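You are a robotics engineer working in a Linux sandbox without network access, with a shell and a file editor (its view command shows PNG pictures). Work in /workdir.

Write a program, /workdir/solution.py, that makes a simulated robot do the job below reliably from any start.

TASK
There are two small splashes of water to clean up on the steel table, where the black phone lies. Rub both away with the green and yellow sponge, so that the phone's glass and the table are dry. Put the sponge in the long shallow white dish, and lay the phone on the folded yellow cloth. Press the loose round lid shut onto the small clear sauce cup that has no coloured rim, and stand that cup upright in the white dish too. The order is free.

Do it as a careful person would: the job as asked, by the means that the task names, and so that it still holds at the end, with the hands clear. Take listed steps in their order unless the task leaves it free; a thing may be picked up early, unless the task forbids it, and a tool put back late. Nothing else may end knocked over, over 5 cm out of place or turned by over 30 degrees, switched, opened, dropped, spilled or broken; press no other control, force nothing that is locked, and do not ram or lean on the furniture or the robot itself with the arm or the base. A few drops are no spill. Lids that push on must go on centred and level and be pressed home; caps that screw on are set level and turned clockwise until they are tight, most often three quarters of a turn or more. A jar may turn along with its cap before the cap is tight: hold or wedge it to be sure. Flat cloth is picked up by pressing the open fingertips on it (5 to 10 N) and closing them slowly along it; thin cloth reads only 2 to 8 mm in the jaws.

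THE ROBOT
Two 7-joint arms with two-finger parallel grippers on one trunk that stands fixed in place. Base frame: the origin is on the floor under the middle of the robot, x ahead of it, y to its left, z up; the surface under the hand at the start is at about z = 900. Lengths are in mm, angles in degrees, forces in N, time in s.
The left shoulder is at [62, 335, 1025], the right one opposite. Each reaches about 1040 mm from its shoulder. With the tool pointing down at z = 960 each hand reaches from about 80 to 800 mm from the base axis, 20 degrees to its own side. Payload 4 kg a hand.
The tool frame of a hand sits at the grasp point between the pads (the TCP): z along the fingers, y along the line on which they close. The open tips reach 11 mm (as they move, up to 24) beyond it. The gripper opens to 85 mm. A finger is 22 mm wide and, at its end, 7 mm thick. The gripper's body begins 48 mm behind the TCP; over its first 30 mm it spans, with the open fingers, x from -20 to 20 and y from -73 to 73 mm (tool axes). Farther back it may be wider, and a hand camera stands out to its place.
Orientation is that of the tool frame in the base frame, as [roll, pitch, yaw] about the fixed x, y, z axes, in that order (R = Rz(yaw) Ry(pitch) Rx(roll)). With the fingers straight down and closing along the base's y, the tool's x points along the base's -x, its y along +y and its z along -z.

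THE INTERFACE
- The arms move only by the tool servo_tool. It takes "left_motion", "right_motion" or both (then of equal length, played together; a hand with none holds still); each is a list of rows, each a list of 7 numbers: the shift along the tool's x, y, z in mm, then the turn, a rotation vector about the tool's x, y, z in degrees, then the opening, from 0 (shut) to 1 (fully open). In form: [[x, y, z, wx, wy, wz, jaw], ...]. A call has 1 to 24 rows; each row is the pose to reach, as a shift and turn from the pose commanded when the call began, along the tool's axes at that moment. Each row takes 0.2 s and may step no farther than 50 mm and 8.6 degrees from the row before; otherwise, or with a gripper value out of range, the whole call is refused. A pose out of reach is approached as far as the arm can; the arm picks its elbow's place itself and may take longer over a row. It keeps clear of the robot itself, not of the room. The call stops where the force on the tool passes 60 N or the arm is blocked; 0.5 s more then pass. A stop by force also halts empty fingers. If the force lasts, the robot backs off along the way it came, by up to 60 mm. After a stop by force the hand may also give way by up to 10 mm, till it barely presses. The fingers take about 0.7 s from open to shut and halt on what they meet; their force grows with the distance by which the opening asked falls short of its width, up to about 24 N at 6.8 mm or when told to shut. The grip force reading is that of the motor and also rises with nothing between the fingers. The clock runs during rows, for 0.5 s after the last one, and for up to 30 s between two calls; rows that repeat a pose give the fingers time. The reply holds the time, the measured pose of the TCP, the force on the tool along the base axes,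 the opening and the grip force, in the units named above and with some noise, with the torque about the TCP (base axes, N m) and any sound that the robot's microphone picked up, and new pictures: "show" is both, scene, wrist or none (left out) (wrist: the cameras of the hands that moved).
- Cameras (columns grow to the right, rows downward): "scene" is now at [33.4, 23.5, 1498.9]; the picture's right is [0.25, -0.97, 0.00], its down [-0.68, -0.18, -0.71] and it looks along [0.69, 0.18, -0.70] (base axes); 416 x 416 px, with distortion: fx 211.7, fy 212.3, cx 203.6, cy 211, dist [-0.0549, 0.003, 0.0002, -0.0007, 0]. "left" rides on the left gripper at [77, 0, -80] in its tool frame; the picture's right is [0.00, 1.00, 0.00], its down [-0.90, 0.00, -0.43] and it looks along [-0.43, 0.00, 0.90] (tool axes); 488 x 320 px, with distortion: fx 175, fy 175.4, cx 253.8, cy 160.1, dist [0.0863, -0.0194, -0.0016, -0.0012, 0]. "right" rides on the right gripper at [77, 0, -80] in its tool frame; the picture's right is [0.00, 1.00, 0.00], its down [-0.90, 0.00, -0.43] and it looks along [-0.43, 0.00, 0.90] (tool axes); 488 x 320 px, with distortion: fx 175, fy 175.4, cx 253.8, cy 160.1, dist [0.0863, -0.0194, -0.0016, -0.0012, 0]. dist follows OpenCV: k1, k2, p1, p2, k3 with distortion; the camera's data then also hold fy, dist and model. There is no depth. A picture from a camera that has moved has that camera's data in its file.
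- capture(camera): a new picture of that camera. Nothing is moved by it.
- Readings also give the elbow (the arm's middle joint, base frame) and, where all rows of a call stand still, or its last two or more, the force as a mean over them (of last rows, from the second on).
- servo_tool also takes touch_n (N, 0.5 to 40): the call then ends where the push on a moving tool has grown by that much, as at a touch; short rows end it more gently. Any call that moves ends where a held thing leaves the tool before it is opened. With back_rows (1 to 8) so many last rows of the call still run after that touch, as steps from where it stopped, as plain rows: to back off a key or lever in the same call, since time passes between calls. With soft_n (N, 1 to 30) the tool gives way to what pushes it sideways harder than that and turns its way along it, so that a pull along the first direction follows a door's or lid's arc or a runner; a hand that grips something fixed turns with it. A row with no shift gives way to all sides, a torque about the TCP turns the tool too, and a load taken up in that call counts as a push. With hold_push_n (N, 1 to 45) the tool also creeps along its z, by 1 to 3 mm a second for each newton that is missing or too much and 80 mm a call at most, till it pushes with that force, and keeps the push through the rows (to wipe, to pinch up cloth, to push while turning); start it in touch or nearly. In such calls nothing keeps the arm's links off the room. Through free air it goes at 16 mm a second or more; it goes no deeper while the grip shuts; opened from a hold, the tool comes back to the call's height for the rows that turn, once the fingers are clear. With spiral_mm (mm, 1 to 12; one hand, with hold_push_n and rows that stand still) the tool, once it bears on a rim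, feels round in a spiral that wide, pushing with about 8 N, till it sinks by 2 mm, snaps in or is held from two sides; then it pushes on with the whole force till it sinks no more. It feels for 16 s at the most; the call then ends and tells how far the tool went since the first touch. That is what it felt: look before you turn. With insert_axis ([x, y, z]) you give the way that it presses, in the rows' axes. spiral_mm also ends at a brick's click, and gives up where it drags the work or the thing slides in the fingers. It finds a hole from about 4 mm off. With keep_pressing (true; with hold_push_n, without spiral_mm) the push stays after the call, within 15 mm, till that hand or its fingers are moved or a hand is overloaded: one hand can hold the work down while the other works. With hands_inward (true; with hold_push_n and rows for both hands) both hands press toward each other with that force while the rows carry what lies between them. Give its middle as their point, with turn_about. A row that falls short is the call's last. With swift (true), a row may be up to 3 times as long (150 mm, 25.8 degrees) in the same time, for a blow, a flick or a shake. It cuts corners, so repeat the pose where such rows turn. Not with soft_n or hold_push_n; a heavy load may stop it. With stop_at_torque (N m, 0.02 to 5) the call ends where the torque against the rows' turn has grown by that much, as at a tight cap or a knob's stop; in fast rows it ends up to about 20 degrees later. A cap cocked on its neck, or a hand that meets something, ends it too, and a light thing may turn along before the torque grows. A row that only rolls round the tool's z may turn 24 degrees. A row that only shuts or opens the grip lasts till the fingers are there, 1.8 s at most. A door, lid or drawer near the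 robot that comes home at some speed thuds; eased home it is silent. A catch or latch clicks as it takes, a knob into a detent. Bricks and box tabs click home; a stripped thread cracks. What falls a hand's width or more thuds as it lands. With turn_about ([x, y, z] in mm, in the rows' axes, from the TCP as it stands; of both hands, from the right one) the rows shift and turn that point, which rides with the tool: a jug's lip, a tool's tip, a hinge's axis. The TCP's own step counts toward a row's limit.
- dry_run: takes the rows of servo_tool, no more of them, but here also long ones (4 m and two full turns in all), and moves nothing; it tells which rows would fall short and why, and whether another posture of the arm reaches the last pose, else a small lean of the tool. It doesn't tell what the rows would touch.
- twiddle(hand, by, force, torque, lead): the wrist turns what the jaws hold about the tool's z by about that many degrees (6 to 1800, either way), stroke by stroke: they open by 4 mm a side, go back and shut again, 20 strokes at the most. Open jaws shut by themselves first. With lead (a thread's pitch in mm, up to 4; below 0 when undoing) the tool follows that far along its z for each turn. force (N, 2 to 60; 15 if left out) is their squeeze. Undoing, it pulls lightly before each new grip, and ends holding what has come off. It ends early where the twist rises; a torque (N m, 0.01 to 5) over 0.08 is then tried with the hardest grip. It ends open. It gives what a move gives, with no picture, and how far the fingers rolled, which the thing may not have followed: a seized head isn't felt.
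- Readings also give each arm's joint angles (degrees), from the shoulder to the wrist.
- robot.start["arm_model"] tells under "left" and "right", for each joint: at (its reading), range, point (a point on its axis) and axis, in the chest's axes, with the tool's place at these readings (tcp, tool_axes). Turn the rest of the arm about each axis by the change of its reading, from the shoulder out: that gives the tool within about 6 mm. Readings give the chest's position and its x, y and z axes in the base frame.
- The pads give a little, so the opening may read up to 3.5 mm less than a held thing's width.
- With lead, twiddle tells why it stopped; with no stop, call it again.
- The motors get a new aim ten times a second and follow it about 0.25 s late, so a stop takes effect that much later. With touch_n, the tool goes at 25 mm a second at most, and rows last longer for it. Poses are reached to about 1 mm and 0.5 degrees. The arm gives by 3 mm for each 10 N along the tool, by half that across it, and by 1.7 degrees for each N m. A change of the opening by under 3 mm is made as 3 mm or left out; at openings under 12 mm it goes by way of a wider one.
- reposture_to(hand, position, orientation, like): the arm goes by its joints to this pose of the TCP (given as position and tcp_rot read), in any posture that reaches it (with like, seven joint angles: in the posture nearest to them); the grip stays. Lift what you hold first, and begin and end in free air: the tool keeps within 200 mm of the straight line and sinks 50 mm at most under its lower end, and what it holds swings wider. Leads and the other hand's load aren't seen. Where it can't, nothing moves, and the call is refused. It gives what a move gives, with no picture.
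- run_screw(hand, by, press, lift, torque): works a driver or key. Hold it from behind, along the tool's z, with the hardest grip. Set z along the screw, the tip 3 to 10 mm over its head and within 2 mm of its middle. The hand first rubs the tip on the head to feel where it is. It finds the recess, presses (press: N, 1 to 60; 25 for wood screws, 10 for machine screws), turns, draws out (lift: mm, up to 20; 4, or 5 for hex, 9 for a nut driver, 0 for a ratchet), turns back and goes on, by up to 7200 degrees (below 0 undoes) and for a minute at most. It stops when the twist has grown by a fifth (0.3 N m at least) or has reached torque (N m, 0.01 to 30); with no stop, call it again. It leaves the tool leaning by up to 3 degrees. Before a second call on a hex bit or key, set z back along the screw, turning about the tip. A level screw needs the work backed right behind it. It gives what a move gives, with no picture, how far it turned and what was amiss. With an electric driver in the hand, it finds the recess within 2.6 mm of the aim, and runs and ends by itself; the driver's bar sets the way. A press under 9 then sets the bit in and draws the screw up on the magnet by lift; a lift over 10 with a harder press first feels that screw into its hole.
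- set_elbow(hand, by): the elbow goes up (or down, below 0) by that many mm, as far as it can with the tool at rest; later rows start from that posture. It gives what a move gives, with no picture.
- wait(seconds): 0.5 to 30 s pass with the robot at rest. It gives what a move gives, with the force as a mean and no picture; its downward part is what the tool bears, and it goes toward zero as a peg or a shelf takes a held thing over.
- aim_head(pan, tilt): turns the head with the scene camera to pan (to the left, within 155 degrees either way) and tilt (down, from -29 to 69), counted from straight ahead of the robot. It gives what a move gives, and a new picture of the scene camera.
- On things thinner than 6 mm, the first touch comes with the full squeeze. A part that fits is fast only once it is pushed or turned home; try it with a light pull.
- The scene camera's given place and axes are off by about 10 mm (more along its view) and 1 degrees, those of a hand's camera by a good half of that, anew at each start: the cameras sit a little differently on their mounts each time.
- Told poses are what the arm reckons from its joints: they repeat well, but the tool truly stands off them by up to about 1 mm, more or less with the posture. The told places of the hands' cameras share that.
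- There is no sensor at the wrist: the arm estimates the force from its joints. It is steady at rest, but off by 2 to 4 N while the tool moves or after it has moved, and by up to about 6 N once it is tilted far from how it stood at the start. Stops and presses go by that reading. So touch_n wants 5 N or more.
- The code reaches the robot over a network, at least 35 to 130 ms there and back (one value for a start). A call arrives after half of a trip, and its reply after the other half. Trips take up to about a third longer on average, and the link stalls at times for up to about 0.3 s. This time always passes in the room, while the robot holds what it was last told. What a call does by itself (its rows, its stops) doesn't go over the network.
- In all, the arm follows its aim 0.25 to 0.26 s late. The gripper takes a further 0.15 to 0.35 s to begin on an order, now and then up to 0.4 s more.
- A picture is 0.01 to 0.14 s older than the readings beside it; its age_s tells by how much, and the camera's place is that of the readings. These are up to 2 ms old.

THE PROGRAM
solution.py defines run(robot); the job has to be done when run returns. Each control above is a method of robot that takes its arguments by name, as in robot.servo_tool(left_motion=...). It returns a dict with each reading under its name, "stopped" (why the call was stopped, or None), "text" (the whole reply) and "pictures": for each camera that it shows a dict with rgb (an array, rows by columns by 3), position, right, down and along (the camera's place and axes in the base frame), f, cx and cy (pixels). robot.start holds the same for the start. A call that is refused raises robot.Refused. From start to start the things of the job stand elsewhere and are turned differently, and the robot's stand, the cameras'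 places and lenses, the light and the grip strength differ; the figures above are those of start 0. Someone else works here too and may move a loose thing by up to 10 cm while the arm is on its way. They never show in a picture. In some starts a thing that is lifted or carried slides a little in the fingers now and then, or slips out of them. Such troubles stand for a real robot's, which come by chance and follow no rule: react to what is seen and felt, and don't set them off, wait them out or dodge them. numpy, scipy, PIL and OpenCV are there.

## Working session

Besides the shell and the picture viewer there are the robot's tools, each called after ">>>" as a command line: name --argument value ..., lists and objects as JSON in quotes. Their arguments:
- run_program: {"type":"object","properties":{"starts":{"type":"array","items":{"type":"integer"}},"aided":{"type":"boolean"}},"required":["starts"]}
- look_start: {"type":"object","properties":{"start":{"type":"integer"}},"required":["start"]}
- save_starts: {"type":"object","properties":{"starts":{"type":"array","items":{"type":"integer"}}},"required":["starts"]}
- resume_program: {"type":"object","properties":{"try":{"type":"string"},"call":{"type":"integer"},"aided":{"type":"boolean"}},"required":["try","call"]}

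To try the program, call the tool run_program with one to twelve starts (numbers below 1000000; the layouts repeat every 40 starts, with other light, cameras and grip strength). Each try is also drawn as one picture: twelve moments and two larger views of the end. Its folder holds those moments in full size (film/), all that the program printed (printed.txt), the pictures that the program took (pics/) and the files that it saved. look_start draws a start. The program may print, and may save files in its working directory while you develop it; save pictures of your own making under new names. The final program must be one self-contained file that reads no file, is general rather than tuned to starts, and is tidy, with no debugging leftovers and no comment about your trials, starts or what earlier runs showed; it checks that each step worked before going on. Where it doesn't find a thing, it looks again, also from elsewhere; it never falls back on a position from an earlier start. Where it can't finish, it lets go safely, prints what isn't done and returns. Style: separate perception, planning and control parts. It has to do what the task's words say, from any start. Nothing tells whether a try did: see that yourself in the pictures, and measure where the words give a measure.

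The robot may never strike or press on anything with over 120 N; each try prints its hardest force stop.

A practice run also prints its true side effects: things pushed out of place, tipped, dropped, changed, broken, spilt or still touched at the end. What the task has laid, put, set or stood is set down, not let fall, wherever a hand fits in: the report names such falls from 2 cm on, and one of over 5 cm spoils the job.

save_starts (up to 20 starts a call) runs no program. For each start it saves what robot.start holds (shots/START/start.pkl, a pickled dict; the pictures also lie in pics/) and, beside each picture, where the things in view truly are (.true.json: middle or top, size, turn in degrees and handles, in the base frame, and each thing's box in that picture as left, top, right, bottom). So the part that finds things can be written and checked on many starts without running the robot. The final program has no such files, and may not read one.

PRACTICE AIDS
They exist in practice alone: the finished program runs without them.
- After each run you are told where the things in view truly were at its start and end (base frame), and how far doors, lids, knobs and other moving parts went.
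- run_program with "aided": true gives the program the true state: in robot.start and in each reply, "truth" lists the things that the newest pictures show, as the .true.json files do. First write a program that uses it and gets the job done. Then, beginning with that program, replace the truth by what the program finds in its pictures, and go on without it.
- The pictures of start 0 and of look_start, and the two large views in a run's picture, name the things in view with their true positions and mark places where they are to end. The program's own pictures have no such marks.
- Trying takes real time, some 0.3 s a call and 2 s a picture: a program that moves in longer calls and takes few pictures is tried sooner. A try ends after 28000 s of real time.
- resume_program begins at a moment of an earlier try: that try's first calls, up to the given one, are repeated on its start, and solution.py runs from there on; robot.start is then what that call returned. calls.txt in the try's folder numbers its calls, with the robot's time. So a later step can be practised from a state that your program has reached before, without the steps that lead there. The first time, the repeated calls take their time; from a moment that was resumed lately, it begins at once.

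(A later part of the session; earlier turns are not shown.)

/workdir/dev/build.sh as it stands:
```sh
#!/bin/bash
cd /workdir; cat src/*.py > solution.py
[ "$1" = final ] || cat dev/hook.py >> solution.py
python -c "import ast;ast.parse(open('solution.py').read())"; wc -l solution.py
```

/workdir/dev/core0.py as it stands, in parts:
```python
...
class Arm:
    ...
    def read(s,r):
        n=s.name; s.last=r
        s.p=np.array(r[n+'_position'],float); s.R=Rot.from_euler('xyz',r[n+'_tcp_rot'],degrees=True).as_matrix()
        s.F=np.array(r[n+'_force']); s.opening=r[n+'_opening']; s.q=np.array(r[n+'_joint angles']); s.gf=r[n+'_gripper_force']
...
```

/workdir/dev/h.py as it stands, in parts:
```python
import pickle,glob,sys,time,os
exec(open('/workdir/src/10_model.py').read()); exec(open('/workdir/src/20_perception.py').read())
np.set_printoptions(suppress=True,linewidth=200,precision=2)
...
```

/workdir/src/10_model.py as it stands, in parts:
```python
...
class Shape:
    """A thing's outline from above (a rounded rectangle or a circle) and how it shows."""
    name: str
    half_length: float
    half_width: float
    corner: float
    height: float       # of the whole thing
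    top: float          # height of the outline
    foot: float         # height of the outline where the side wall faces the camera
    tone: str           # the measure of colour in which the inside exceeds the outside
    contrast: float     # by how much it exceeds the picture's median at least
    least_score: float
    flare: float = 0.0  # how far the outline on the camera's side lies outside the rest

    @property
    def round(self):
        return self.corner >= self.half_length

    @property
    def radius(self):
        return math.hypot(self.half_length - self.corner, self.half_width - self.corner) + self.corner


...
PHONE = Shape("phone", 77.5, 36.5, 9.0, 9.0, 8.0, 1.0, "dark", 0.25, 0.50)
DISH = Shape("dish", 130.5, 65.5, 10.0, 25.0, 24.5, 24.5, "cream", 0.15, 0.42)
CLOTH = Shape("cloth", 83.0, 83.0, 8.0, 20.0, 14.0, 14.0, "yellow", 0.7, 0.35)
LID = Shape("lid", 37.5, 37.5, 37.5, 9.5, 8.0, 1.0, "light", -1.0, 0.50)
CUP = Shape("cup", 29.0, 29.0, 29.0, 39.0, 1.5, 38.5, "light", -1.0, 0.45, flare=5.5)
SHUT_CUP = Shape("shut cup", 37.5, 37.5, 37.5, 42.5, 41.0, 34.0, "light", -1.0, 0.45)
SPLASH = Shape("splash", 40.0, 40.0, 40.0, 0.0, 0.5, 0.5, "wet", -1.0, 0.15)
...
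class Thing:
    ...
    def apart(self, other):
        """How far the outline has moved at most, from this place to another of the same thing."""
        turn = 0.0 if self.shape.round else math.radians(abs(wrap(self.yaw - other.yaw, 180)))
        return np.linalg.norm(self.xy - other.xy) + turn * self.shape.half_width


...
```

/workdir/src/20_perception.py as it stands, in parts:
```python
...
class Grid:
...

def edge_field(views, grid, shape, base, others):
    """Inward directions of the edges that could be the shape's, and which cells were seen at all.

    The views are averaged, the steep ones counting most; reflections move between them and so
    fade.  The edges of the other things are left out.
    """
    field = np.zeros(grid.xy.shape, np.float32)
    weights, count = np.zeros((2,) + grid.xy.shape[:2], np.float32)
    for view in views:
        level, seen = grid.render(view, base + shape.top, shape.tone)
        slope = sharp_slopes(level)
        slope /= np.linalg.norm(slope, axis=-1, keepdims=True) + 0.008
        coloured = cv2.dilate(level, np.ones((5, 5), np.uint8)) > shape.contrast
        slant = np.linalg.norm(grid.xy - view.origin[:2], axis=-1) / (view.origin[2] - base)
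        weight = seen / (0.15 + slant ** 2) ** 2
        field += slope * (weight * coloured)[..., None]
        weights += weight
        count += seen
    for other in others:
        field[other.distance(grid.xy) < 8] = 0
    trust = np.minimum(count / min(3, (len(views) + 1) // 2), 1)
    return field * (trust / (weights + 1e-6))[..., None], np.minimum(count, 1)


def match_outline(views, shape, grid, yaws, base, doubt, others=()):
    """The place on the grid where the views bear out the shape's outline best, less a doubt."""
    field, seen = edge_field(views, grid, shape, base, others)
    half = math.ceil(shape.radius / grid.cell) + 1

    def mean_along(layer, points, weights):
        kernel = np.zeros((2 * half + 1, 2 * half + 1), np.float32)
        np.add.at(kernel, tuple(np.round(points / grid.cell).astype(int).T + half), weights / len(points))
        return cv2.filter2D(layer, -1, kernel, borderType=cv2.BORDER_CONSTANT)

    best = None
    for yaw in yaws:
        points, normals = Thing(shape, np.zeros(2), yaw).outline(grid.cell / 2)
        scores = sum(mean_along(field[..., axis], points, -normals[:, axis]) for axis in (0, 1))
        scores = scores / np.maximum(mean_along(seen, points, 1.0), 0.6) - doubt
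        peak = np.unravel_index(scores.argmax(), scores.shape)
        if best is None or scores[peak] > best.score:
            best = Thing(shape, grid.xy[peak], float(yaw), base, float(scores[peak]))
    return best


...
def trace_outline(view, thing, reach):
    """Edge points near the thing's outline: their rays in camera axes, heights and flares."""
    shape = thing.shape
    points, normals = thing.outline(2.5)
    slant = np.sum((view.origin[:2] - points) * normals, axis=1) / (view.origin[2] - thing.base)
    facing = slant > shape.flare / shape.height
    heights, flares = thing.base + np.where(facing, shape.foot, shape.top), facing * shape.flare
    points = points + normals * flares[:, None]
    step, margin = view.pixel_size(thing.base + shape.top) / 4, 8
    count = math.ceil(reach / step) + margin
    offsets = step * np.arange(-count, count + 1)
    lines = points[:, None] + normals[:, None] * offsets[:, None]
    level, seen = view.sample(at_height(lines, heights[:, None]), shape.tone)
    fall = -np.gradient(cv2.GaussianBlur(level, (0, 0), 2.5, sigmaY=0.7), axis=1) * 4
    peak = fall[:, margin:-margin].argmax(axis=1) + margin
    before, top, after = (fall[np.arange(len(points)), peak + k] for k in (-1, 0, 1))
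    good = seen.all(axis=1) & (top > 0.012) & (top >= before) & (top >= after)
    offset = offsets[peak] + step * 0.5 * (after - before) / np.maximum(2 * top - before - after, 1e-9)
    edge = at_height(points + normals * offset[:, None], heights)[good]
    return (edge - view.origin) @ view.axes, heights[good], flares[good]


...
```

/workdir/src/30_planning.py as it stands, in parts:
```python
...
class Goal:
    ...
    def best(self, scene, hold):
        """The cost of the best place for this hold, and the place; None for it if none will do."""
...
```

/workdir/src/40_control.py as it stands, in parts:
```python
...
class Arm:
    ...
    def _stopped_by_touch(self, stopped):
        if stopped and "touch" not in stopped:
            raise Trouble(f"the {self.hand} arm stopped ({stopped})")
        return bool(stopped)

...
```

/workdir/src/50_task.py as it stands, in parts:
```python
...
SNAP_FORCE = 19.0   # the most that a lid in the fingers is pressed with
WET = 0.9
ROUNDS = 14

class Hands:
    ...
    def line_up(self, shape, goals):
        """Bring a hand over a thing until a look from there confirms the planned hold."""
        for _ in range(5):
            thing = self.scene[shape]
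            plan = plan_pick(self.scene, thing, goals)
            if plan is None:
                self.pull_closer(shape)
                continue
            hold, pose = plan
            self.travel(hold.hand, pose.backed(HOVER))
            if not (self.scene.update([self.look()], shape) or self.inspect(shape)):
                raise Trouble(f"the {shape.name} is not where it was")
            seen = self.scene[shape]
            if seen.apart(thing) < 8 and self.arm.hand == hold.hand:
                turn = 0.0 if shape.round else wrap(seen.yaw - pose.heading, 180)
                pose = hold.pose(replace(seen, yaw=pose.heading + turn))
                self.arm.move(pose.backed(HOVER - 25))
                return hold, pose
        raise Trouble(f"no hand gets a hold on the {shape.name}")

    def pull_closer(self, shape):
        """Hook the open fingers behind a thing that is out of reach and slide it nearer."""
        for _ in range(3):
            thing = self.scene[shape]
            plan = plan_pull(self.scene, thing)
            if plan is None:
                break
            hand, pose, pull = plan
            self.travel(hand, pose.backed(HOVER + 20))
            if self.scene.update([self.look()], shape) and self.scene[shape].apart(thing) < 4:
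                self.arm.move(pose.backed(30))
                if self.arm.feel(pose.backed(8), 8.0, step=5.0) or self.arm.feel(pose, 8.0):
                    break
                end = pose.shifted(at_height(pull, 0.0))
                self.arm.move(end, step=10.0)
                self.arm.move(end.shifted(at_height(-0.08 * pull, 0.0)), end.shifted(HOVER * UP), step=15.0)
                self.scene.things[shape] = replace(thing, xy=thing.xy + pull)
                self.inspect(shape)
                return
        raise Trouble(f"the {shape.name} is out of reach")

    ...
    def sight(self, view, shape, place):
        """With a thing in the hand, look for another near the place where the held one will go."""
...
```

View /workdir/dev/v.png

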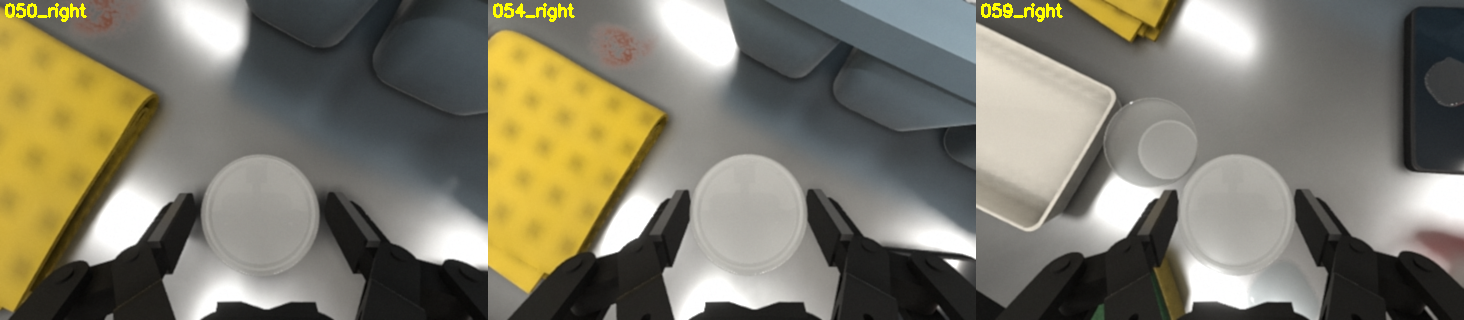

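```bash
cd /workdir; python - <<'E'
def sub(p,*pairs):
    s=open(p).read()
    for a,b in pairs:
        assert s.count(a)==1,(p,a,s.count(a)); s=s.replace(a,b)
    open(p,'w').write(s)
open('dev/sub.py','w').write('''def sub(p,*pairs):
    p='/workdir/src/'+[f for f in __import__('os').listdir('/workdir/src') if f.startswith(str(p))][0]
    s=open(p).read()
    for a,b in pairs:
        assert s.count(a)==1,(p,a,s.count(a)); s=s.replace(a,b)
    open(p,'w').write(s)
def between(p,a,b,new):
    p='/workdir/src/'+[f for f in __import__('os').listdir('/workdir/src') if f.startswith(str(p))][0]
    s=open(p).read(); i=s.index(a); j=s.index(b,i+1) if b else len(s)
    open(p,'w').write(s[:i]+new+s[j:])
''')
sub('src/10_model.py',
('''    flare: float = 0.0  # how far the outline on the camera's side lies outside the rest
''','''    flare: float = 0.0  # how far the outline on the camera's side lies outside the rest
    milky: bool = False  # lighter than what lies behind it in some places, darker in others
'''),
('1.0, "light", -1.0, 0.50)','1.0, "light", -1.0, 0.45, milky=True)'),
('34.0, "light", -1.0, 0.45)','34.0, "light", -1.0, 0.45, milky=True)'))
sub('src/20_perception.py',
('''def edge_field(''','''def unsigned(vectors):
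    """Vectors with their angles doubled, which makes opposite directions alike."""
    x, y = vectors[..., 0], vectors[..., 1]
    return np.stack([x * x - y * y, 2 * x * y], -1) / (np.hypot(x, y)[..., None] + 1e-9)


def edge_field('''),
('''        field += slope * (weight''','''        field += (unsigned(slope) if shape.milky else slope) * (weight'''),
('''        scores = sum(mean_along(field[..., axis], points, -normals[:, axis]) for axis in (0, 1))''',
'''        inward = unsigned(normals) if shape.milky else -normals
        scores = sum(mean_along(field[..., axis], points, inward[:, axis]) for axis in (0, 1))'''),
('''    peak = fall[:, margin:-margin]''','''    fall = abs(fall) if shape.milky else fall
    peak = fall[:, margin:-margin]'''))
sub('src/40_control.py',('''"touch" not in stopped''','''"as much as was asked" not in stopped'''),
('''arm stopped ({stopped})")''','''arm {stopped}")'''))
sub('src/50_task.py',
('''        for _ in range(3):
            place = make_goal().best(self.scene, self.hold)[1]
            if place is None:
                return None
            before = self.scene[target]
            view = self.sight(view, target, place)
            if self.scene[target].apart(before) < 25:
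                break
''','''        for _ in range(5):
            place = make_goal().best(self.scene, self.hold)[1]
            if place is None:
                return None
            before = self.scene[target]
            view = self.sight(view, target, place)
            if self.scene[target].apart(before) < STILL[target]:
                break
'''),
('''WET = 0.9
''','''STILL = {CUP: 2.0, DISH: 4.0, PHONE: 4.0, CLOTH: 10.0}  # two looks at a thing at rest agree so well
WET = 0.9
'''))
E
dev/build.sh; cat > dev/tr.sh <<'E'
#!/bin/bash
# tr.sh rundir [from] [to]
sed -e 's/stopped in row [0-9]* ([a-z]* hand): the force on the tool changed by as much as was asked.*as the tool got/TOUCH/' -e 's/  */ /g' /workdir/runs/$1/trace.txt | awk -v a=${2:-0} -v b=${3:-9999} '($1+0>=a && $1+0<=b)' | cut -c1-${4:-170}
E
chmod +x dev/tr.sh
```

```text
1408 solution.py
```

>>> run_program --starts '[5]' --aided true

```text
start 5: the program ran to its end; ended at 1350 s after 612 calls; force stops 0; side effects: none; picture: runs/013_start5/film.png
truly, at the start (base frame, mm): sponge middle [435.0, -34.0, 916.0]; ladle rest top [523.0, 186.0, 904.0], turned -176.0 degrees; sauce cup middle [671.0, 6.0, 920.0], turned -1.0 degrees; ladle rest middle [523.0, 186.0, 912.0], turned -176.0 degrees; mobile phone middle [750.0, -194.0, 904.0], turned -64.0 degrees; folded cleaning cloth middle [730.0, 155.0, 910.0], turned -90.0 degrees; lid side flap middle [590.0, -332.0, 933.0], turned to 15.7 degrees (shut 104.0, open 0.0); lid side flap middle [824.0, 275.0, 1016.0], turned to -0.0 degrees (shut 101.0, open 0.0); sauce cup lid middle [780.0, -20.0, 905.0], turned -90.0 degrees; rice meal box middle [735.0, 395.0, 929.0], turned -88.0 degrees
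truly, at the end (base frame, mm): sponge middle [520.0, 142.0, 920.0]; ladle rest top [521.0, 185.0, 904.0], turned -177.0 degrees; sauce cup middle [515.0, 276.0, 924.0], turned 16.0 degrees; ladle rest middle [521.0, 185.0, 912.0], turned -177.0 degrees; mobile phone middle [726.0, 153.0, 925.0], turned -58.0 degrees; folded cleaning cloth middle [730.0, 155.0, 910.0], turned -90.0 degrees; box lid middle [479.0, -618.0, 961.0], turned to 98.4 degrees (shut 98.0, open 0.0); fried-chicken box middle [508.0, -606.0, 959.0], turned -67.0 degrees; box lid middle [565.0, -444.0, 916.0], turned to 7.8 degrees (shut 98.0, open 0.0); lid side flap middle [550.0, -559.0, 908.0], turned to 1.3 degrees (shut 104.0, open 0.0); sauce cup lid middle [515.0, 276.0, 942.0], turned -72.0 degrees; box lid middle [588.0, -492.0, 916.0], turned to 9.8 degrees (shut 98.0, open 0.0); fried-chicken box middle [649.0, -465.0, 987.0], turned 80.0 degrees; fried-chicken box middle [654.0, -550.0, 982.0], turned 54.0 degrees; lid side flap middle [590.0, -332.0, 933.0], turned to 15.7 degrees (shut 104.0, open 0.0)
truly, parts that move: lid side flap turns from 104 (shut) to 0 (open) degrees: 15.7 at the start, 15.7 to 15.7 on the way, 15.7 at the end; lid side flap turns from 101 (shut) to 0 (open) degrees: -0 at the start, -0 to -0 on the way, -0 at the end; lid side flap turns from 104 (shut) to 0 (open) degrees: 15.7 at the start, 1.3 to 15.7 on the way, 1.3 at the end; box lid turns from 98 (shut) to 0 (open) degrees: 98.4 at the start, 98.4 to 98.4 on the way, 98.4 at the end; box lid turns from 98 (shut) to 0 (open) degrees: 7.8 at the start, 7.8 to 7.8 on the way, 7.8 at the end; box lid turns from 98 (shut) to 0 (open) degrees: 9.8 at the start, 9.8 to 9.8 on the way, 9.8 at the end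; lid side flap turns from 104 (shut) to 0 (open) degrees: 1.3 at the start, 1.3 to 1.3 on the way, 1.3 at the end; corner tab turns from 89 (shut) to 0 (open) degrees: 0 at the start, 0 to 0 on the way, 0 at the end
Trouble: the lid did not sit down level on the cup.
Trouble: the sponge is not in the hand.
Trouble: the sponge is not in the hand.
Trouble: the sponge did not come to rest at the expected height.
Trouble: the sponge is not in the hand.
Trouble: the cloth is not where it was.
Trouble: the cloth is not where it was.
Trouble: the cloth is not where it was.
Trouble: the cloth is not where it was.
Trouble: the cloth is not where it was.
Not done: the result is not checked.
```

```bash
cd /workdir; dev/tr.sh 013_start5 42 400 | grep -v -e "match -> \(cloth\|dish\|sponge\|phone\)" -e "truth moved" | head -170
```

```text
 42 108.8 see_hold -> off [-0.9 -0.3] turn 0.0 w 77.7 lid [780.1 -20.3] yaw 30 base 934.6 s=1.00 err [ 0.1 -0.3] z 938.0 tilt 0
 42 108.8 sight cup lid [670.4 5.7] yaw 30 base 933.0 s=1.00 err [-109.6 25.7] z 938.0 tilt 0
 45 112.4 see_hold -> off [-0.6 -0.1] turn 0.0 w 77.7 lid [625. -72.1] yaw 30 base 949.6 s=1.00 err [-0. 0.9] z 954.0 tilt 0
 45 112.4 match -> cup [671.7 7.2] yaw -0 base 900.0 s=0.79 err [0.7 1.2] z 920.0 tilt 0
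 46 113.7 . r [626.2 -71.1 967.1] F [0.9 0.6 1.3] w 77.7 
 47 115.3 . r [672.5 7.9 967.2] F [0.4 1.2 1.4] w 77.7 
 48 115.3 see_hold -> off [-1.4 -0.4] turn 0.0 w 77.7 lid [671.5 6.8] yaw 30 base 949.4 s=1.00 err [-0.5 0.8] z 954.0 tilt 0
 49 116.4 . r [672.3 7. 966.3] F [0.3 1.3 1.7] w 77.7 
 50 117.4 . r [672.5 8.4 967.8] F [0.5 0. 0.8] w 77.7 
 51 118.4 . r [673. 8.3 959.3] F [ 1. -0.5 1.5] w 77.7 
 52 120.5 . r [673.3 8.1 956.8] F [1.3 0.2 3.1] w 77.7 TOUCH 
 52 120.5 lower -> 6.0
 52 120.5 !! Trouble('the lid did not sit down level on the cup')
 52 120.5 recover
 52 120.5 let_go
 52 120.5 set_aside
 54 123.0 set_down lid [580. -60.] yaw 30 base 900.0 s=1.00 err [ 0. -1.] z 954.0 tilt 2
 55 125.4 . r [580.7 -59.2 926.2] F [-0.2 1.1 1.1] w 77.7 
 56 128.3 . r [581.4 -58.2 918.4] F [-1.1 1.3 0.9] w 77.7 TOUCH 
 56 128.3 lower -> 0.6
 80 165.8 match -> lid [581.1 -60.2] yaw 0 base 900.0 s=0.81 err [ 0.1 -0.2] z 905.0 tilt 0
 80 165.8 match -> cup [671.5 6.2] yaw 0 base 900.0 s=0.68 err [0.5 0.2] z 920.0 tilt 0
 80 165.8 inspect lid
 82 198.6 match -> lid [581. -60.1] yaw -0 base 900.0 s=0.90 err [ 0. -0.1] z 905.0 tilt 0
 82 198.6 inspect cup
 85 208.6 match -> cup [670.4 5.8] yaw -0 base 900.0 s=0.81 err [-0.6 -0.2] z 920.0 tilt 0
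 85 208.6 shut_cup
 85 208.6 pick lid 
 88 220.1 match -> lid [580.8 -59.8] yaw 0 base 900.0 s=0.88 err [-0.2 0.2] z 905.0 tilt 0
 89 221.2 line_up -> right lean 26.0 heading 30 stretch 484
 90 223.4 . r [580.4 -61.2 923.9] F [-0.1 0.9 1.4] w 85.3 
 91 224.9 . r [581.7 -59.3 918.1] F [0.3 0.6 0.4] w 85.3 
 96 230.0 see_hold -> off [-0.8 0.3] turn 0.0 w 77.7 lid [580.6 -58.8] yaw 30 base 934.0 s=1.00 err [0.6 0.2] z 938.0 tilt 0
 96 230.0 fit_lid
 97 230.0 see_hold -> off [-0.9 0. ] turn 0.0 w 77.7 lid [580.6 -59. ] yaw 30 base 934.0 s=1.00 err [0.6 1. ] z 938.0 tilt 0
 97 230.0 sight cup lid [670.4 5.8] yaw 30 base 933.0 s=1.00 err [90.4 65.8] z 938.0 tilt 0
100 232.4 see_hold -> off [-0.9 0.2] turn 0.0 w 77.7 lid [592.8 -39.1] yaw 30 base 949.0 s=1.00 err [-0.2 0.9] z 953.0 tilt 0
100 232.4 match -> cup [671.7 6.8] yaw -0 base 900.0 s=0.78 err [0.7 0.8] z 920.0 tilt 0
101 233.6 . r [593.7 -38.8 966.5] F [ 0.4 -0.5 1.4] w 77.7 
102 235.3 . r [672.2 7.3 966.8] F [-0.7 0.1 1. ] w 77.7 
103 235.3 see_hold -> off [-0.9 0.1] turn 0.0 w 77.7 lid [671.3 6.9] yaw 30 base 949.3 s=1.00 err [ 0.3 -0.1] z 953.0 tilt 0
104 236.4 . r [672.1 7.2 966.9] F [-0.7 0.2 1. ] w 77.7 
105 237.4 . r [672.7 7. 967. ] F [0.6 0.8 0. ] w 77.7 
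106 238.4 . r [672.7 7.2 959.2] F [0.1 0.2 0.6] w 77.7 
107 241.0 . r [673.1 7.5 953.1] F [ 0.7 -0.9 2.2] w 77.7 TOUCH 
107 241.0 lower -> 2.6
108 242.2 . r [673.1 7.7 952.9] F [ 0.8 -0.7 4.3] w 77.7 
109 243.4 . r [672.9 7.6 952.8] F [1.6 0.1 7. ] w 77.7 
110 244.7 . r [673.3 7.8 952.6] F [ 0.3 -0.2 9.7] w 77.7 
111 245.9 . r [673.2 7.5 952.5] F [ 1.3 -0.2 11.6] w 77.7 
112 247.1 . r [673.2 8. 951.4] F [ 0.8 -0.6 13.9] w 77.7 ['heard: snap']
113 248.7 . r [673. 7.4 951.8] F [0.9 1.4 3.1] w 77.7 
114 250.2 . r [672.7 6.9 950.8] F [0.4 1. 0.6] w 85.3 
115 252.0 . r [ 646.2 -8.5 1013.9] F [ 1.7 0.9 -0.9] w 85.3 
115 252.0 stow_cup
115 252.0 pick shut cup 
118 262.6 match -> shut cup [671.1 6.5] yaw 0 base 900.0 s=0.88 err [-0.9 -0.5] z 938.0 tilt 0
119 263.7 line_up -> left lean 26.0 heading -30 stretch 589
120 266.0 . l [668.6 7.9 942.5] F [ 2.7 0.2 -0.4] w 85.3 
121 267.4 . l [671.6 6.2 936.6] F [ 0.9 -0.2 2. ] w 85.3 
126 271.9 see_hold -> off [-0.7 -0.2] turn 0.0 w 77.7 shut cup [671.4 7. ] yaw -30 base 934.5 s=1.00 err [-0.6 -0. ] z 973.0 tilt 1
127 271.9 see_hold -> off [-0.8 -0.3] turn 0.0 w 77.7 shut cup [671.3 6.9] yaw -30 base 934.5 s=1.00 err [-0.7 -0.1] z 973.0 tilt 1
127 271.9 sight dish shut cup [518.8 243.8] yaw 349 base 904.0 s=1.00 err [-153.2 236.8] z 973.0 tilt 1
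130 277.1 see_hold -> off [-1.2 0.1] turn 0.0 w 77.7 shut cup [458. 243.6] yaw -11 base 944.0 s=1.00 err [-1. -0.4] z 982.0 tilt 1
130 277.1 sight dish shut cup [515.7 277.2] yaw 349 base 904.0 s=1.00 err [56.7 33.2] z 982.0 tilt 1
133 281.3 see_hold -> off [-0.8 -0.4] turn 0.0 w 77.7 shut cup [455.8 276.7] yaw -11 base 954.2 s=1.00 err [-1.2 -0.3] z 992.0 tilt 1
136 285.8 see_hold -> off [-1.2 -0.2] turn 0.0 w 77.7 shut cup [516.4 278.6] yaw -11 base 934.7 s=1.00 err [-1.6 -0.4] z 973.0 tilt 0
138 287.7 set_down shut cup [516.3 278.3] yaw 349 base 904.0 s=1.00 err [-1.7 -0.7] z 973.0 tilt 0
139 289.4 . l [517.8 278.5 950.3] F [ 0.3 -0.1 0.1] w 77.7 
140 292.5 . l [517.4 278.3 940.6] F [ 0.4 -0.7 1.6] w 77.7 TOUCH 
140 292.5 lower -> 0.1
143 295.7 match -> shut cup [516.2 278.1] yaw 0 base 904.0 s=0.55 err [-1.8 0.1] z 942.0 tilt 0
143 295.7 wipe_up
143 295.7 pick sponge 
147 306.9 line_up -> right lean 20.0 heading -37 stretch 505
148 309.2 . r [429.9 -30.3 941.3] F [-0.2 -1.2 1.8] w 85.3 
149 310.6 . r [431.4 -31.1 934.8] F [-0.7 0.4 0.5] w 85.3 
154 314.9 see_hold -> off [9.3 2.5] turn -0.2 w 46.0 sponge [448. -40.9] yaw -37 base 934.6 s=1.00 err [4. 0.1] z 944.0 tilt None
154 314.9 rub_phone
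155 314.9 see_hold -> off [ 9.1 -1.9] turn 0.5 w 46.0 sponge [445.2 -44.4] yaw -36 base 934.6 s=1.00 err [ 1.2 -3.4] z 944.0 tilt None
155 314.9 sight phone sponge [ 750.5 -193.6] yaw 15 base 909.0 s=1.00 err [ 306.5 -152.6] z 944.0 tilt None
158 320.2 see_hold -> None
158 320.2 !! Trouble('the sponge is not in the hand')
158 320.2 recover
158 320.2 let_go
158 320.2 set_aside
160 323.3 set_down sponge [610. -30.] yaw 30 base 900.0 s=1.00 err [4. 0.] z 945.0 tilt None
161 325.1 . r [601.9 -32.9 943.1] F [0.1 0.5 0.6] w 46.0 
162 328.2 . r [601.9 -32.7 937. ] F [1. 0. 4.1] w 46.8 TOUCH 
162 328.2 lower -> 2.4
186 367.3 match -> shut cup [516.9 277.2] yaw 0 base 904.0 s=0.46 err [-1.1 -0.8] z 942.0 tilt 0
186 367.3 inspect shut cup
189 399.2 match -> shut cup [517.2 281. ] yaw 0 base 904.0 s=0.53 err [-0.8 3. ] z 942.0 tilt 0
189 399.2 wipe_up
189 399.2 pick sponge 
193 412.5 line_up -> right lean 20.0 heading 30 stretch 552
194 414.8 . r [600.7 -33.1 942.2] F [0.3 0.5 2.4] w 85.3 
195 416.2 . r [602.6 -31.6 934.9] F [0.9 0.9 2.5] w 85.3 
200 420.6 see_hold -> off [ 9.1 -2.1] turn 0.2 w 45.1 sponge [611.4 -29.3] yaw 30 base 933.9 s=1.00 err [ 3.4 -0.3] z 944.0 tilt None
200 420.6 rub_phone
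201 420.6 see_hold -> off [9.1 2.6] turn -0.3 w 45.1 sponge [609.1 -25.3] yaw 30 base 933.9 s=1.00 err [1.1 3.7] z 944.0 tilt None
201 420.6 sight phone sponge [ 748.8 -193.7] yaw 15 base 909.0 s=1.00 err [ 140.8 -164.7] z 944.0 tilt None
204 424.5 see_hold -> None
204 424.5 !! Trouble('the sponge is not in the hand')
204 424.5 recover
204 424.5 let_go
204 424.5 set_aside
206 428.0 set_down sponge [640. -30.] yaw 30 base 900.0 s=1.00 err [0. 5.] z 945.0 tilt None
207 429.8 . r [633.4 -36.4 943.2] F [-0.7 0.7 0.8] w 45.1 
208 432.6 . r [633.6 -36.7 937.1] F [ 0.4 -0.3 3.7] w 46.0 TOUCH 
208 432.6 lower -> 2.5
232 471.6 match -> shut cup [516.9 277.3] yaw -0 base 904.0 s=0.46 err [-1.1 -0.7] z 942.0 tilt 0
232 471.6 inspect shut cup
235 508.9 match -> shut cup [517.5 278.3] yaw 0 base 904.0 s=0.54 err [-0.5 0.3] z 942.0 tilt 0
235 508.9 wipe_up
235 508.9 pick sponge 
239 522.8 line_up -> right lean 20.0 heading 30 stretch 576
240 525.1 . r [632.3 -37.8 942. ] F [ 0. -0.8 2. ] w 84.8 
241 526.5 . r [634.1 -35.7 933.9] F [0.2 0.1 0.2] w 84.8 
246 530.8 see_hold -> off [8.5 2.4] turn -0.0 w 46.4 sponge [640.2 -29.2] yaw 30 base 934.9 s=1.00 err [1.2 3.8] z 945.0 tilt None
246 530.8 rub_phone
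247 530.8 see_hold -> off [8.5 2.4] turn -0.0 w 46.4 sponge [640.2 -29.2] yaw 30 base 934.9 s=1.00 err [1.2 3.8] z 945.0 tilt None
247 530.8 sight phone sponge [ 748.9 -193.7] yaw 15 base 909.0 s=1.00 err [ 109.9 -160.7] z 945.0 tilt None
250 534.6 see_hold -> off [ 8.3 -1.6] turn 0.4 w 46.4 sponge [685.7 -85.6] yaw 16 base 944.6 s=1.00 err [ 3.7 -0.6] z 955.0 tilt None
253 541.3 see_hold -> off [ 8.2 -2.1] turn 0.4 w 46.4 sponge [ 751. -193.8] yaw 15 base 934.9 s=1.00 err [ 3. -1.8] z 945.0 tilt None
255 544.4 rub sponge [ 750.6 -194. ] yaw 15 base 909.0 s=1.00 err [ 3.6 -1. ] z 944.0 tilt None 
256 545.9 . r [ 742.4 -194.3 953.3] F [-0.1 1.3 1.6] w 46.4 
257 549.6 . r [ 742.9 -193.3 944.4] F [-1.2 -0.1 4.7] w 46.4 TOUCH 
257 549.6 lower -> 0.8
258 550.4 . r [ 742.2 -193.6 946.9] F [-0.3 -0.2 3.1] w 46.0 
259 555.9 . r [ 742. -193.5 947.1] F [1.9 0.5 2.3] w 46.0 
260 561.3 . r [ 742.2 -193.1 947.1] F [2.1 1.9 2.9] w 46.0 
261 562.5 . r [ 742.5 -193.5 969.3] F [ 0.4 -1.1 -0.9] w 45.6 
262 563.4 . r [ 742.1 -192.4 969.6] F [ 0.2 0.4 -0.5] w 45.6 
263 563.4 see_hold -> off [8.5 2.5] turn 0.2 w 45.6 sponge [ 749.7 -187.9] yaw 15 base 935.0 s=1.00 err [1.7 3.1] z 945.0 tilt None
263 563.4 sight phone sponge [ 750.6 -194. ] yaw 15 base 909.0 s=1.00 err [ 2.6 -3. ] z 945.0 tilt None
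266 566.8 see_hold -> off [ 8.5 -1.4] turn 0.9 w 45.6 sponge [686.1 -86.4] yaw 16 base 944.7 s=1.00 err [ 3.1 -1.4] z 955.0 tilt None
269 572.5 see_hold -> off [ 8.5 -2.3] turn 0.7 w 45.6 sponge [ 750.7 -194.8] yaw 15 base 934.5 s=1.00 err [ 3.7 -1.8] z 945.0 tilt None
271 574.7 rub sponge [ 750.7 -194.1] yaw 15 base 909.0 s=1.00 err [ 3.7 -1.1] z 945.0 tilt None 
272 576.2 . r [ 742.2 -193.5 953.2] F [ 0.4 0.4 -0.5] w 45.6 
273 578.9 . r [ 742.2 -193.5 946.4] F [0.8 0. 3.5] w 46.4 TOUCH 
273 578.9 lower -> 2.8
274 579.7 . r [ 742.2 -193.5 948. ] F [0.2 0.2 1.9] w 46.0 
275 585.1 . r [ 742.2 -193.6 948.4] F [ 2.9 -0.1 1.5] w 46.0 
276 590.6 . r [ 742.2 -193.7 948.7] F [1.6 0.1 0.9] w 46.0 
277 591.8 . r [ 742.9 -194.3 968.3] F [ 0.5 -0.9 -0.1] w 45.6 
278 592.6 . r [ 741.1 -192.7 970. ] F [ 0.5 -0.8 -0.4] w 45.6 
278 592.6 rub_table
280 596.5 rub sponge [ 512.5 -150. ] yaw 15 base 900.0 s=1.00 err [ 2.5 -1. ] z 947.0 tilt None 
281 598.4 . r [ 503.7 -149.8 943.1] F [0.1 0.2 0.4] w 45.6 
282 600.6 . r [ 503.8 -149.5 938.3] F [0.3 0.4 4.1] w 46.0 TOUCH 
282 600.6 lower -> 3.7
283 601.4 . r [ 503.9 -149.5 938.3] F [0.3 0.4 4. ] w 46.0 
284 606.8 . r [ 504.3 -149.7 938.5] F [ 0.4 -0.4 1.8] w 46.0 
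285 612.3 . r [ 503.9 -149.5 938.6] F [ 1.6 -0.2 1.8] w 46.0 
286 613.7 . r [ 503.8 -150. 968.3] F [ 0.7 1.2 -1.6] w 45.6 
287 614.5 . r [ 504. -149.6 970.4] F [-0.2 -0.4 -0.6] w 45.6 
288 614.5 see_hold -> off [8.6 2.7] turn 0.4 w 45.6 sponge [ 511.7 -144.9] yaw 15 base 935.8 s=1.00 err [1.7 3.1] z 946.0 tilt None
290 616.9 rub sponge [ 512.5 -150. ] yaw 15 base 900.0 s=1.00 err [2.5 3. ] z 945.0 tilt None 
291 618.8 . r [ 505.1 -154.9 943.3] F [ 1. -0.3 2.1] w 45.6 
292 622.1 . r [ 505.4 -153.9 935.4] F [0.4 0.1 4.6] w 46.4 TOUCH 
292 622.1 lower -> 0.8
293 622.9 . r [ 505.5 -153.8 935.7] F [ 1. -0.1 5.8] w 46.4 
294 628.3 . r [ 505.8 -155.3 935.8] F [ 2.4 -0.7 2.9] w 46.4 
295 633.8 . r [ 506.3 -155.7 935.4] F [ 2. -2.5 5.2] w 46.4 
296 635.2 . r [ 504.4 -154.5 968.7] F [-0.5 0. -1.3] w 45.6 
297 636.1 . r [ 506.7 -155.4 969. ] F [ 0.4 -0.3 -0.4] w 45.6 
298 636.1 see_hold -> off [8.9 2.6] turn 0.2 w 45.6 sponge [ 514.6 -150.6] yaw 15 base 934.4 s=1.00 err [1.6 3.4] z 945.0 tilt None
300 638.2 rub sponge [ 512.5 -150. ] yaw 15 base 900.0 s=1.00 err [1.5 4. ] z 946.0 tilt None 
301 640.1 . r [ 505.5 -154.3 942.9] F [-1.3 0.4 0. ] w 45.6 
```

```bash
cd /workdir; ls; wc -l src/*.py; cat src/10_model.py
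```

```text
dev
pics
runs
shots
solution.py
src
start0
  186 src/10_model.py
  429 src/20_perception.py
  280 src/30_planning.py
   74 src/40_control.py
  367 src/50_task.py
 1336 total
"""Dry the phone and the table with the sponge, shut the sauce cup, and put everything away.

The file has five parts: the models of the hand and the things, perception, planning, control and
the job itself.  Lengths are in mm, angles in degrees, forces in N, all in the robot's base frame.
"""
import math
from dataclasses import dataclass, replace

import cv2
import numpy as np
from scipy import ndimage
from scipy.optimize import least_squares
from scipy.spatial.transform import Rotation

# ======================================================================================
# Models
# ======================================================================================

TABLE = 900.0
WORK_AREA = (280.0, 980.0, -420.0, 680.0)  # x from, x to, y from, y to
SHOULDERS = {"left": np.array([62.0, 335.0, 1025.0]), "right": np.array([62.0, -335.0, 1025.0])}
WRIST_TO_TCP = 309.5
FULL_OPENING = 85.0
FINGER_WIDTH = 22.0
CAMERA_IN_TOOL = np.array([77.0, 0.0, -80.0])
CAMERA_LEAN = 25.5  # with this lean of the tool the hand camera looks straight down
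UP = np.array([0.0, 0.0, 1.0])


class Trouble(Exception):
    """A step did not go as planned."""


@dataclass(frozen=True)
class Shape:
    """A thing's outline from above (a rounded rectangle or a circle) and how it shows."""
    name: str
    half_length: float
    half_width: float
    corner: float
    height: float       # of the whole thing
    top: float          # height of the outline
    foot: float         # height of the outline where the side wall faces the camera
    tone: str           # the measure of colour in which the inside exceeds the outside
    contrast: float     # by how much it exceeds the picture's median at least
    least_score: float
    flare: float = 0.0  # how far the outline on the camera's side lies outside the rest
    milky: bool = False  # lighter than what lies behind it in some places, darker in others

    @property
    def round(self):
        return self.corner >= self.half_length

    @property
    def radius(self):
        return math.hypot(self.half_length - self.corner, self.half_width - self.corner) + self.corner


SPONGE = Shape("sponge", 45.0, 31.0, 7.0, 32.0, 32.0, 32.0, "green", 0.2, 0.50)
PHONE = Shape("phone", 77.5, 36.5, 9.0, 9.0, 8.0, 1.0, "dark", 0.25, 0.50)
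DISH = Shape("dish", 130.5, 65.5, 10.0, 25.0, 24.5, 24.5, "cream", 0.15, 0.42)
CLOTH = Shape("cloth", 83.0, 83.0, 8.0, 20.0, 14.0, 14.0, "yellow", 0.7, 0.35)
LID = Shape("lid", 37.5, 37.5, 37.5, 9.5, 8.0, 1.0, "light", -1.0, 0.45, milky=True)
CUP = Shape("cup", 29.0, 29.0, 29.0, 39.0, 1.5, 38.5, "light", -1.0, 0.45, flare=5.5)
SHUT_CUP = Shape("shut cup", 37.5, 37.5, 37.5, 42.5, 41.0, 34.0, "light", -1.0, 0.45, milky=True)
SPLASH = Shape("splash", 40.0, 40.0, 40.0, 0.0, 0.5, 0.5, "wet", -1.0, 0.15)
DISH_FLOOR = 4.0
DISH_WALL = 9.0
LID_SEAT = 33.0     # height of the lid's lower edge on the shut cup


@dataclass(frozen=True)
class Thing:
    """Where a thing is: its middle, the direction of its length and the level it stands on."""
    shape: Shape
    xy: np.ndarray
    yaw: float = 0.0
    base: float = TABLE
    score: float = 1.0

    def distance(self, points):
        """Signed distance of points from the outline, negative inside."""
        shape = self.shape
        local = np.abs((np.asarray(points)[..., :2] - self.xy) @ turn2(self.yaw))
        over = local - [shape.half_length - shape.corner, shape.half_width - shape.corner]
        return (np.linalg.norm(np.maximum(over, 0), axis=-1)
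                + np.minimum(over.max(axis=-1), 0) - shape.corner)

    def outline(self, spacing):
        """Points on the outline, and their outward normals."""
        shape = self.shape
        flat = np.array([shape.half_length, shape.half_width]) - shape.corner
        points, normals = [], []
        for quarter in range(4):
            corner = flat * np.sign(direction(90 * quarter + 45))
            steps = max(2, round(shape.corner * math.pi / 2 / spacing))
            for angle in 90 * (quarter + (np.arange(steps) + 0.5) / steps):
                normals.append(direction(angle))
                points.append(corner + shape.corner * normals[-1])
            side = flat * np.sign(direction(90 * quarter + 135)) - corner
            steps = round(np.linalg.norm(side) / spacing)
            for part in (np.arange(steps) + 0.5) / max(steps, 1):
                normals.append(direction(90 * quarter + 90))
                points.append(corner + part * side + shape.corner * normals[-1])
        turn = turn2(self.yaw)
        return self.xy + np.array(points) @ turn.T, np.array(normals) @ turn.T

    def apart(self, other):
        """How far the outline has moved at most, from this place to another of the same thing."""
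        turn = 0.0 if self.shape.round else math.radians(abs(wrap(self.yaw - other.yaw, 180)))
        return np.linalg.norm(self.xy - other.xy) + turn * self.shape.half_width


@dataclass(frozen=True)
class Pose:
    """A pose of a hand.  The camera's side faces `heading`, and the fingers lean that way too."""
    xyz: np.ndarray
    heading: float
    lean: float

    @property
    def axes(self):
        ahead, tilt = at_height(direction(self.heading), 0.0), math.radians(self.lean)
        x = ahead * math.cos(tilt) + UP * math.sin(tilt)
        z = ahead * math.sin(tilt) - UP * math.cos(tilt)
        return np.array([x, np.cross(z, x), z]).T

    def shifted(self, shift):
        return replace(self, xyz=self.xyz + shift)

    def backed(self, distance):
        return self.shifted(-distance * self.axes[:, 2])

    def toward(self, other, part):
        return Pose(self.xyz + part * (other.xyz - self.xyz),
                    self.heading + part * (other.heading - self.heading),
                    self.lean + part * (other.lean - self.lean))


@dataclass(frozen=True)
class Hold:
    """How a thing sits in a hand that keeps its lean, so that the thing stays level."""
    shape: Shape
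    hand: str
    lean: float
    offset: np.ndarray  # of the thing's middle from the TCP, along the heading and to its left
    rise: float         # of the TCP over the thing's base
    turn: float = 0.0   # of the thing's length from the heading

    def pose(self, thing):
        heading = thing.yaw - self.turn
        return Pose(at_height(thing.xy - turn2(heading) @ self.offset, thing.base + self.rise),
                    heading, self.lean)

    def thing(self, pose):
        return Thing(self.shape, pose.xyz[:2] + turn2(pose.heading) @ self.offset,
                     pose.heading + self.turn, pose.xyz[2] - self.rise)


def direction(angle):
    return np.array([math.cos(math.radians(angle)), math.sin(math.radians(angle))])


def bearing(vector):
    return math.degrees(math.atan2(vector[1], vector[0]))


def wrap(angle, period=360.0):
    return (angle + period / 2) % period - period / 2


def turn2(angle):
    return np.array([direction(angle), direction(angle + 90)]).T


def at_height(xy, z):
    xy = np.asarray(xy, float)
    return np.concatenate([xy, np.broadcast_to(z, xy.shape[:-1])[..., None]], axis=-1)


def tip_reach(opening):
    """How far the fingertips reach beyond the TCP; they swing on links as they close."""
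    link = 57.15
    return 24.2 - link + math.sqrt(link ** 2 - (opening / 2 - 5) ** 2)
```

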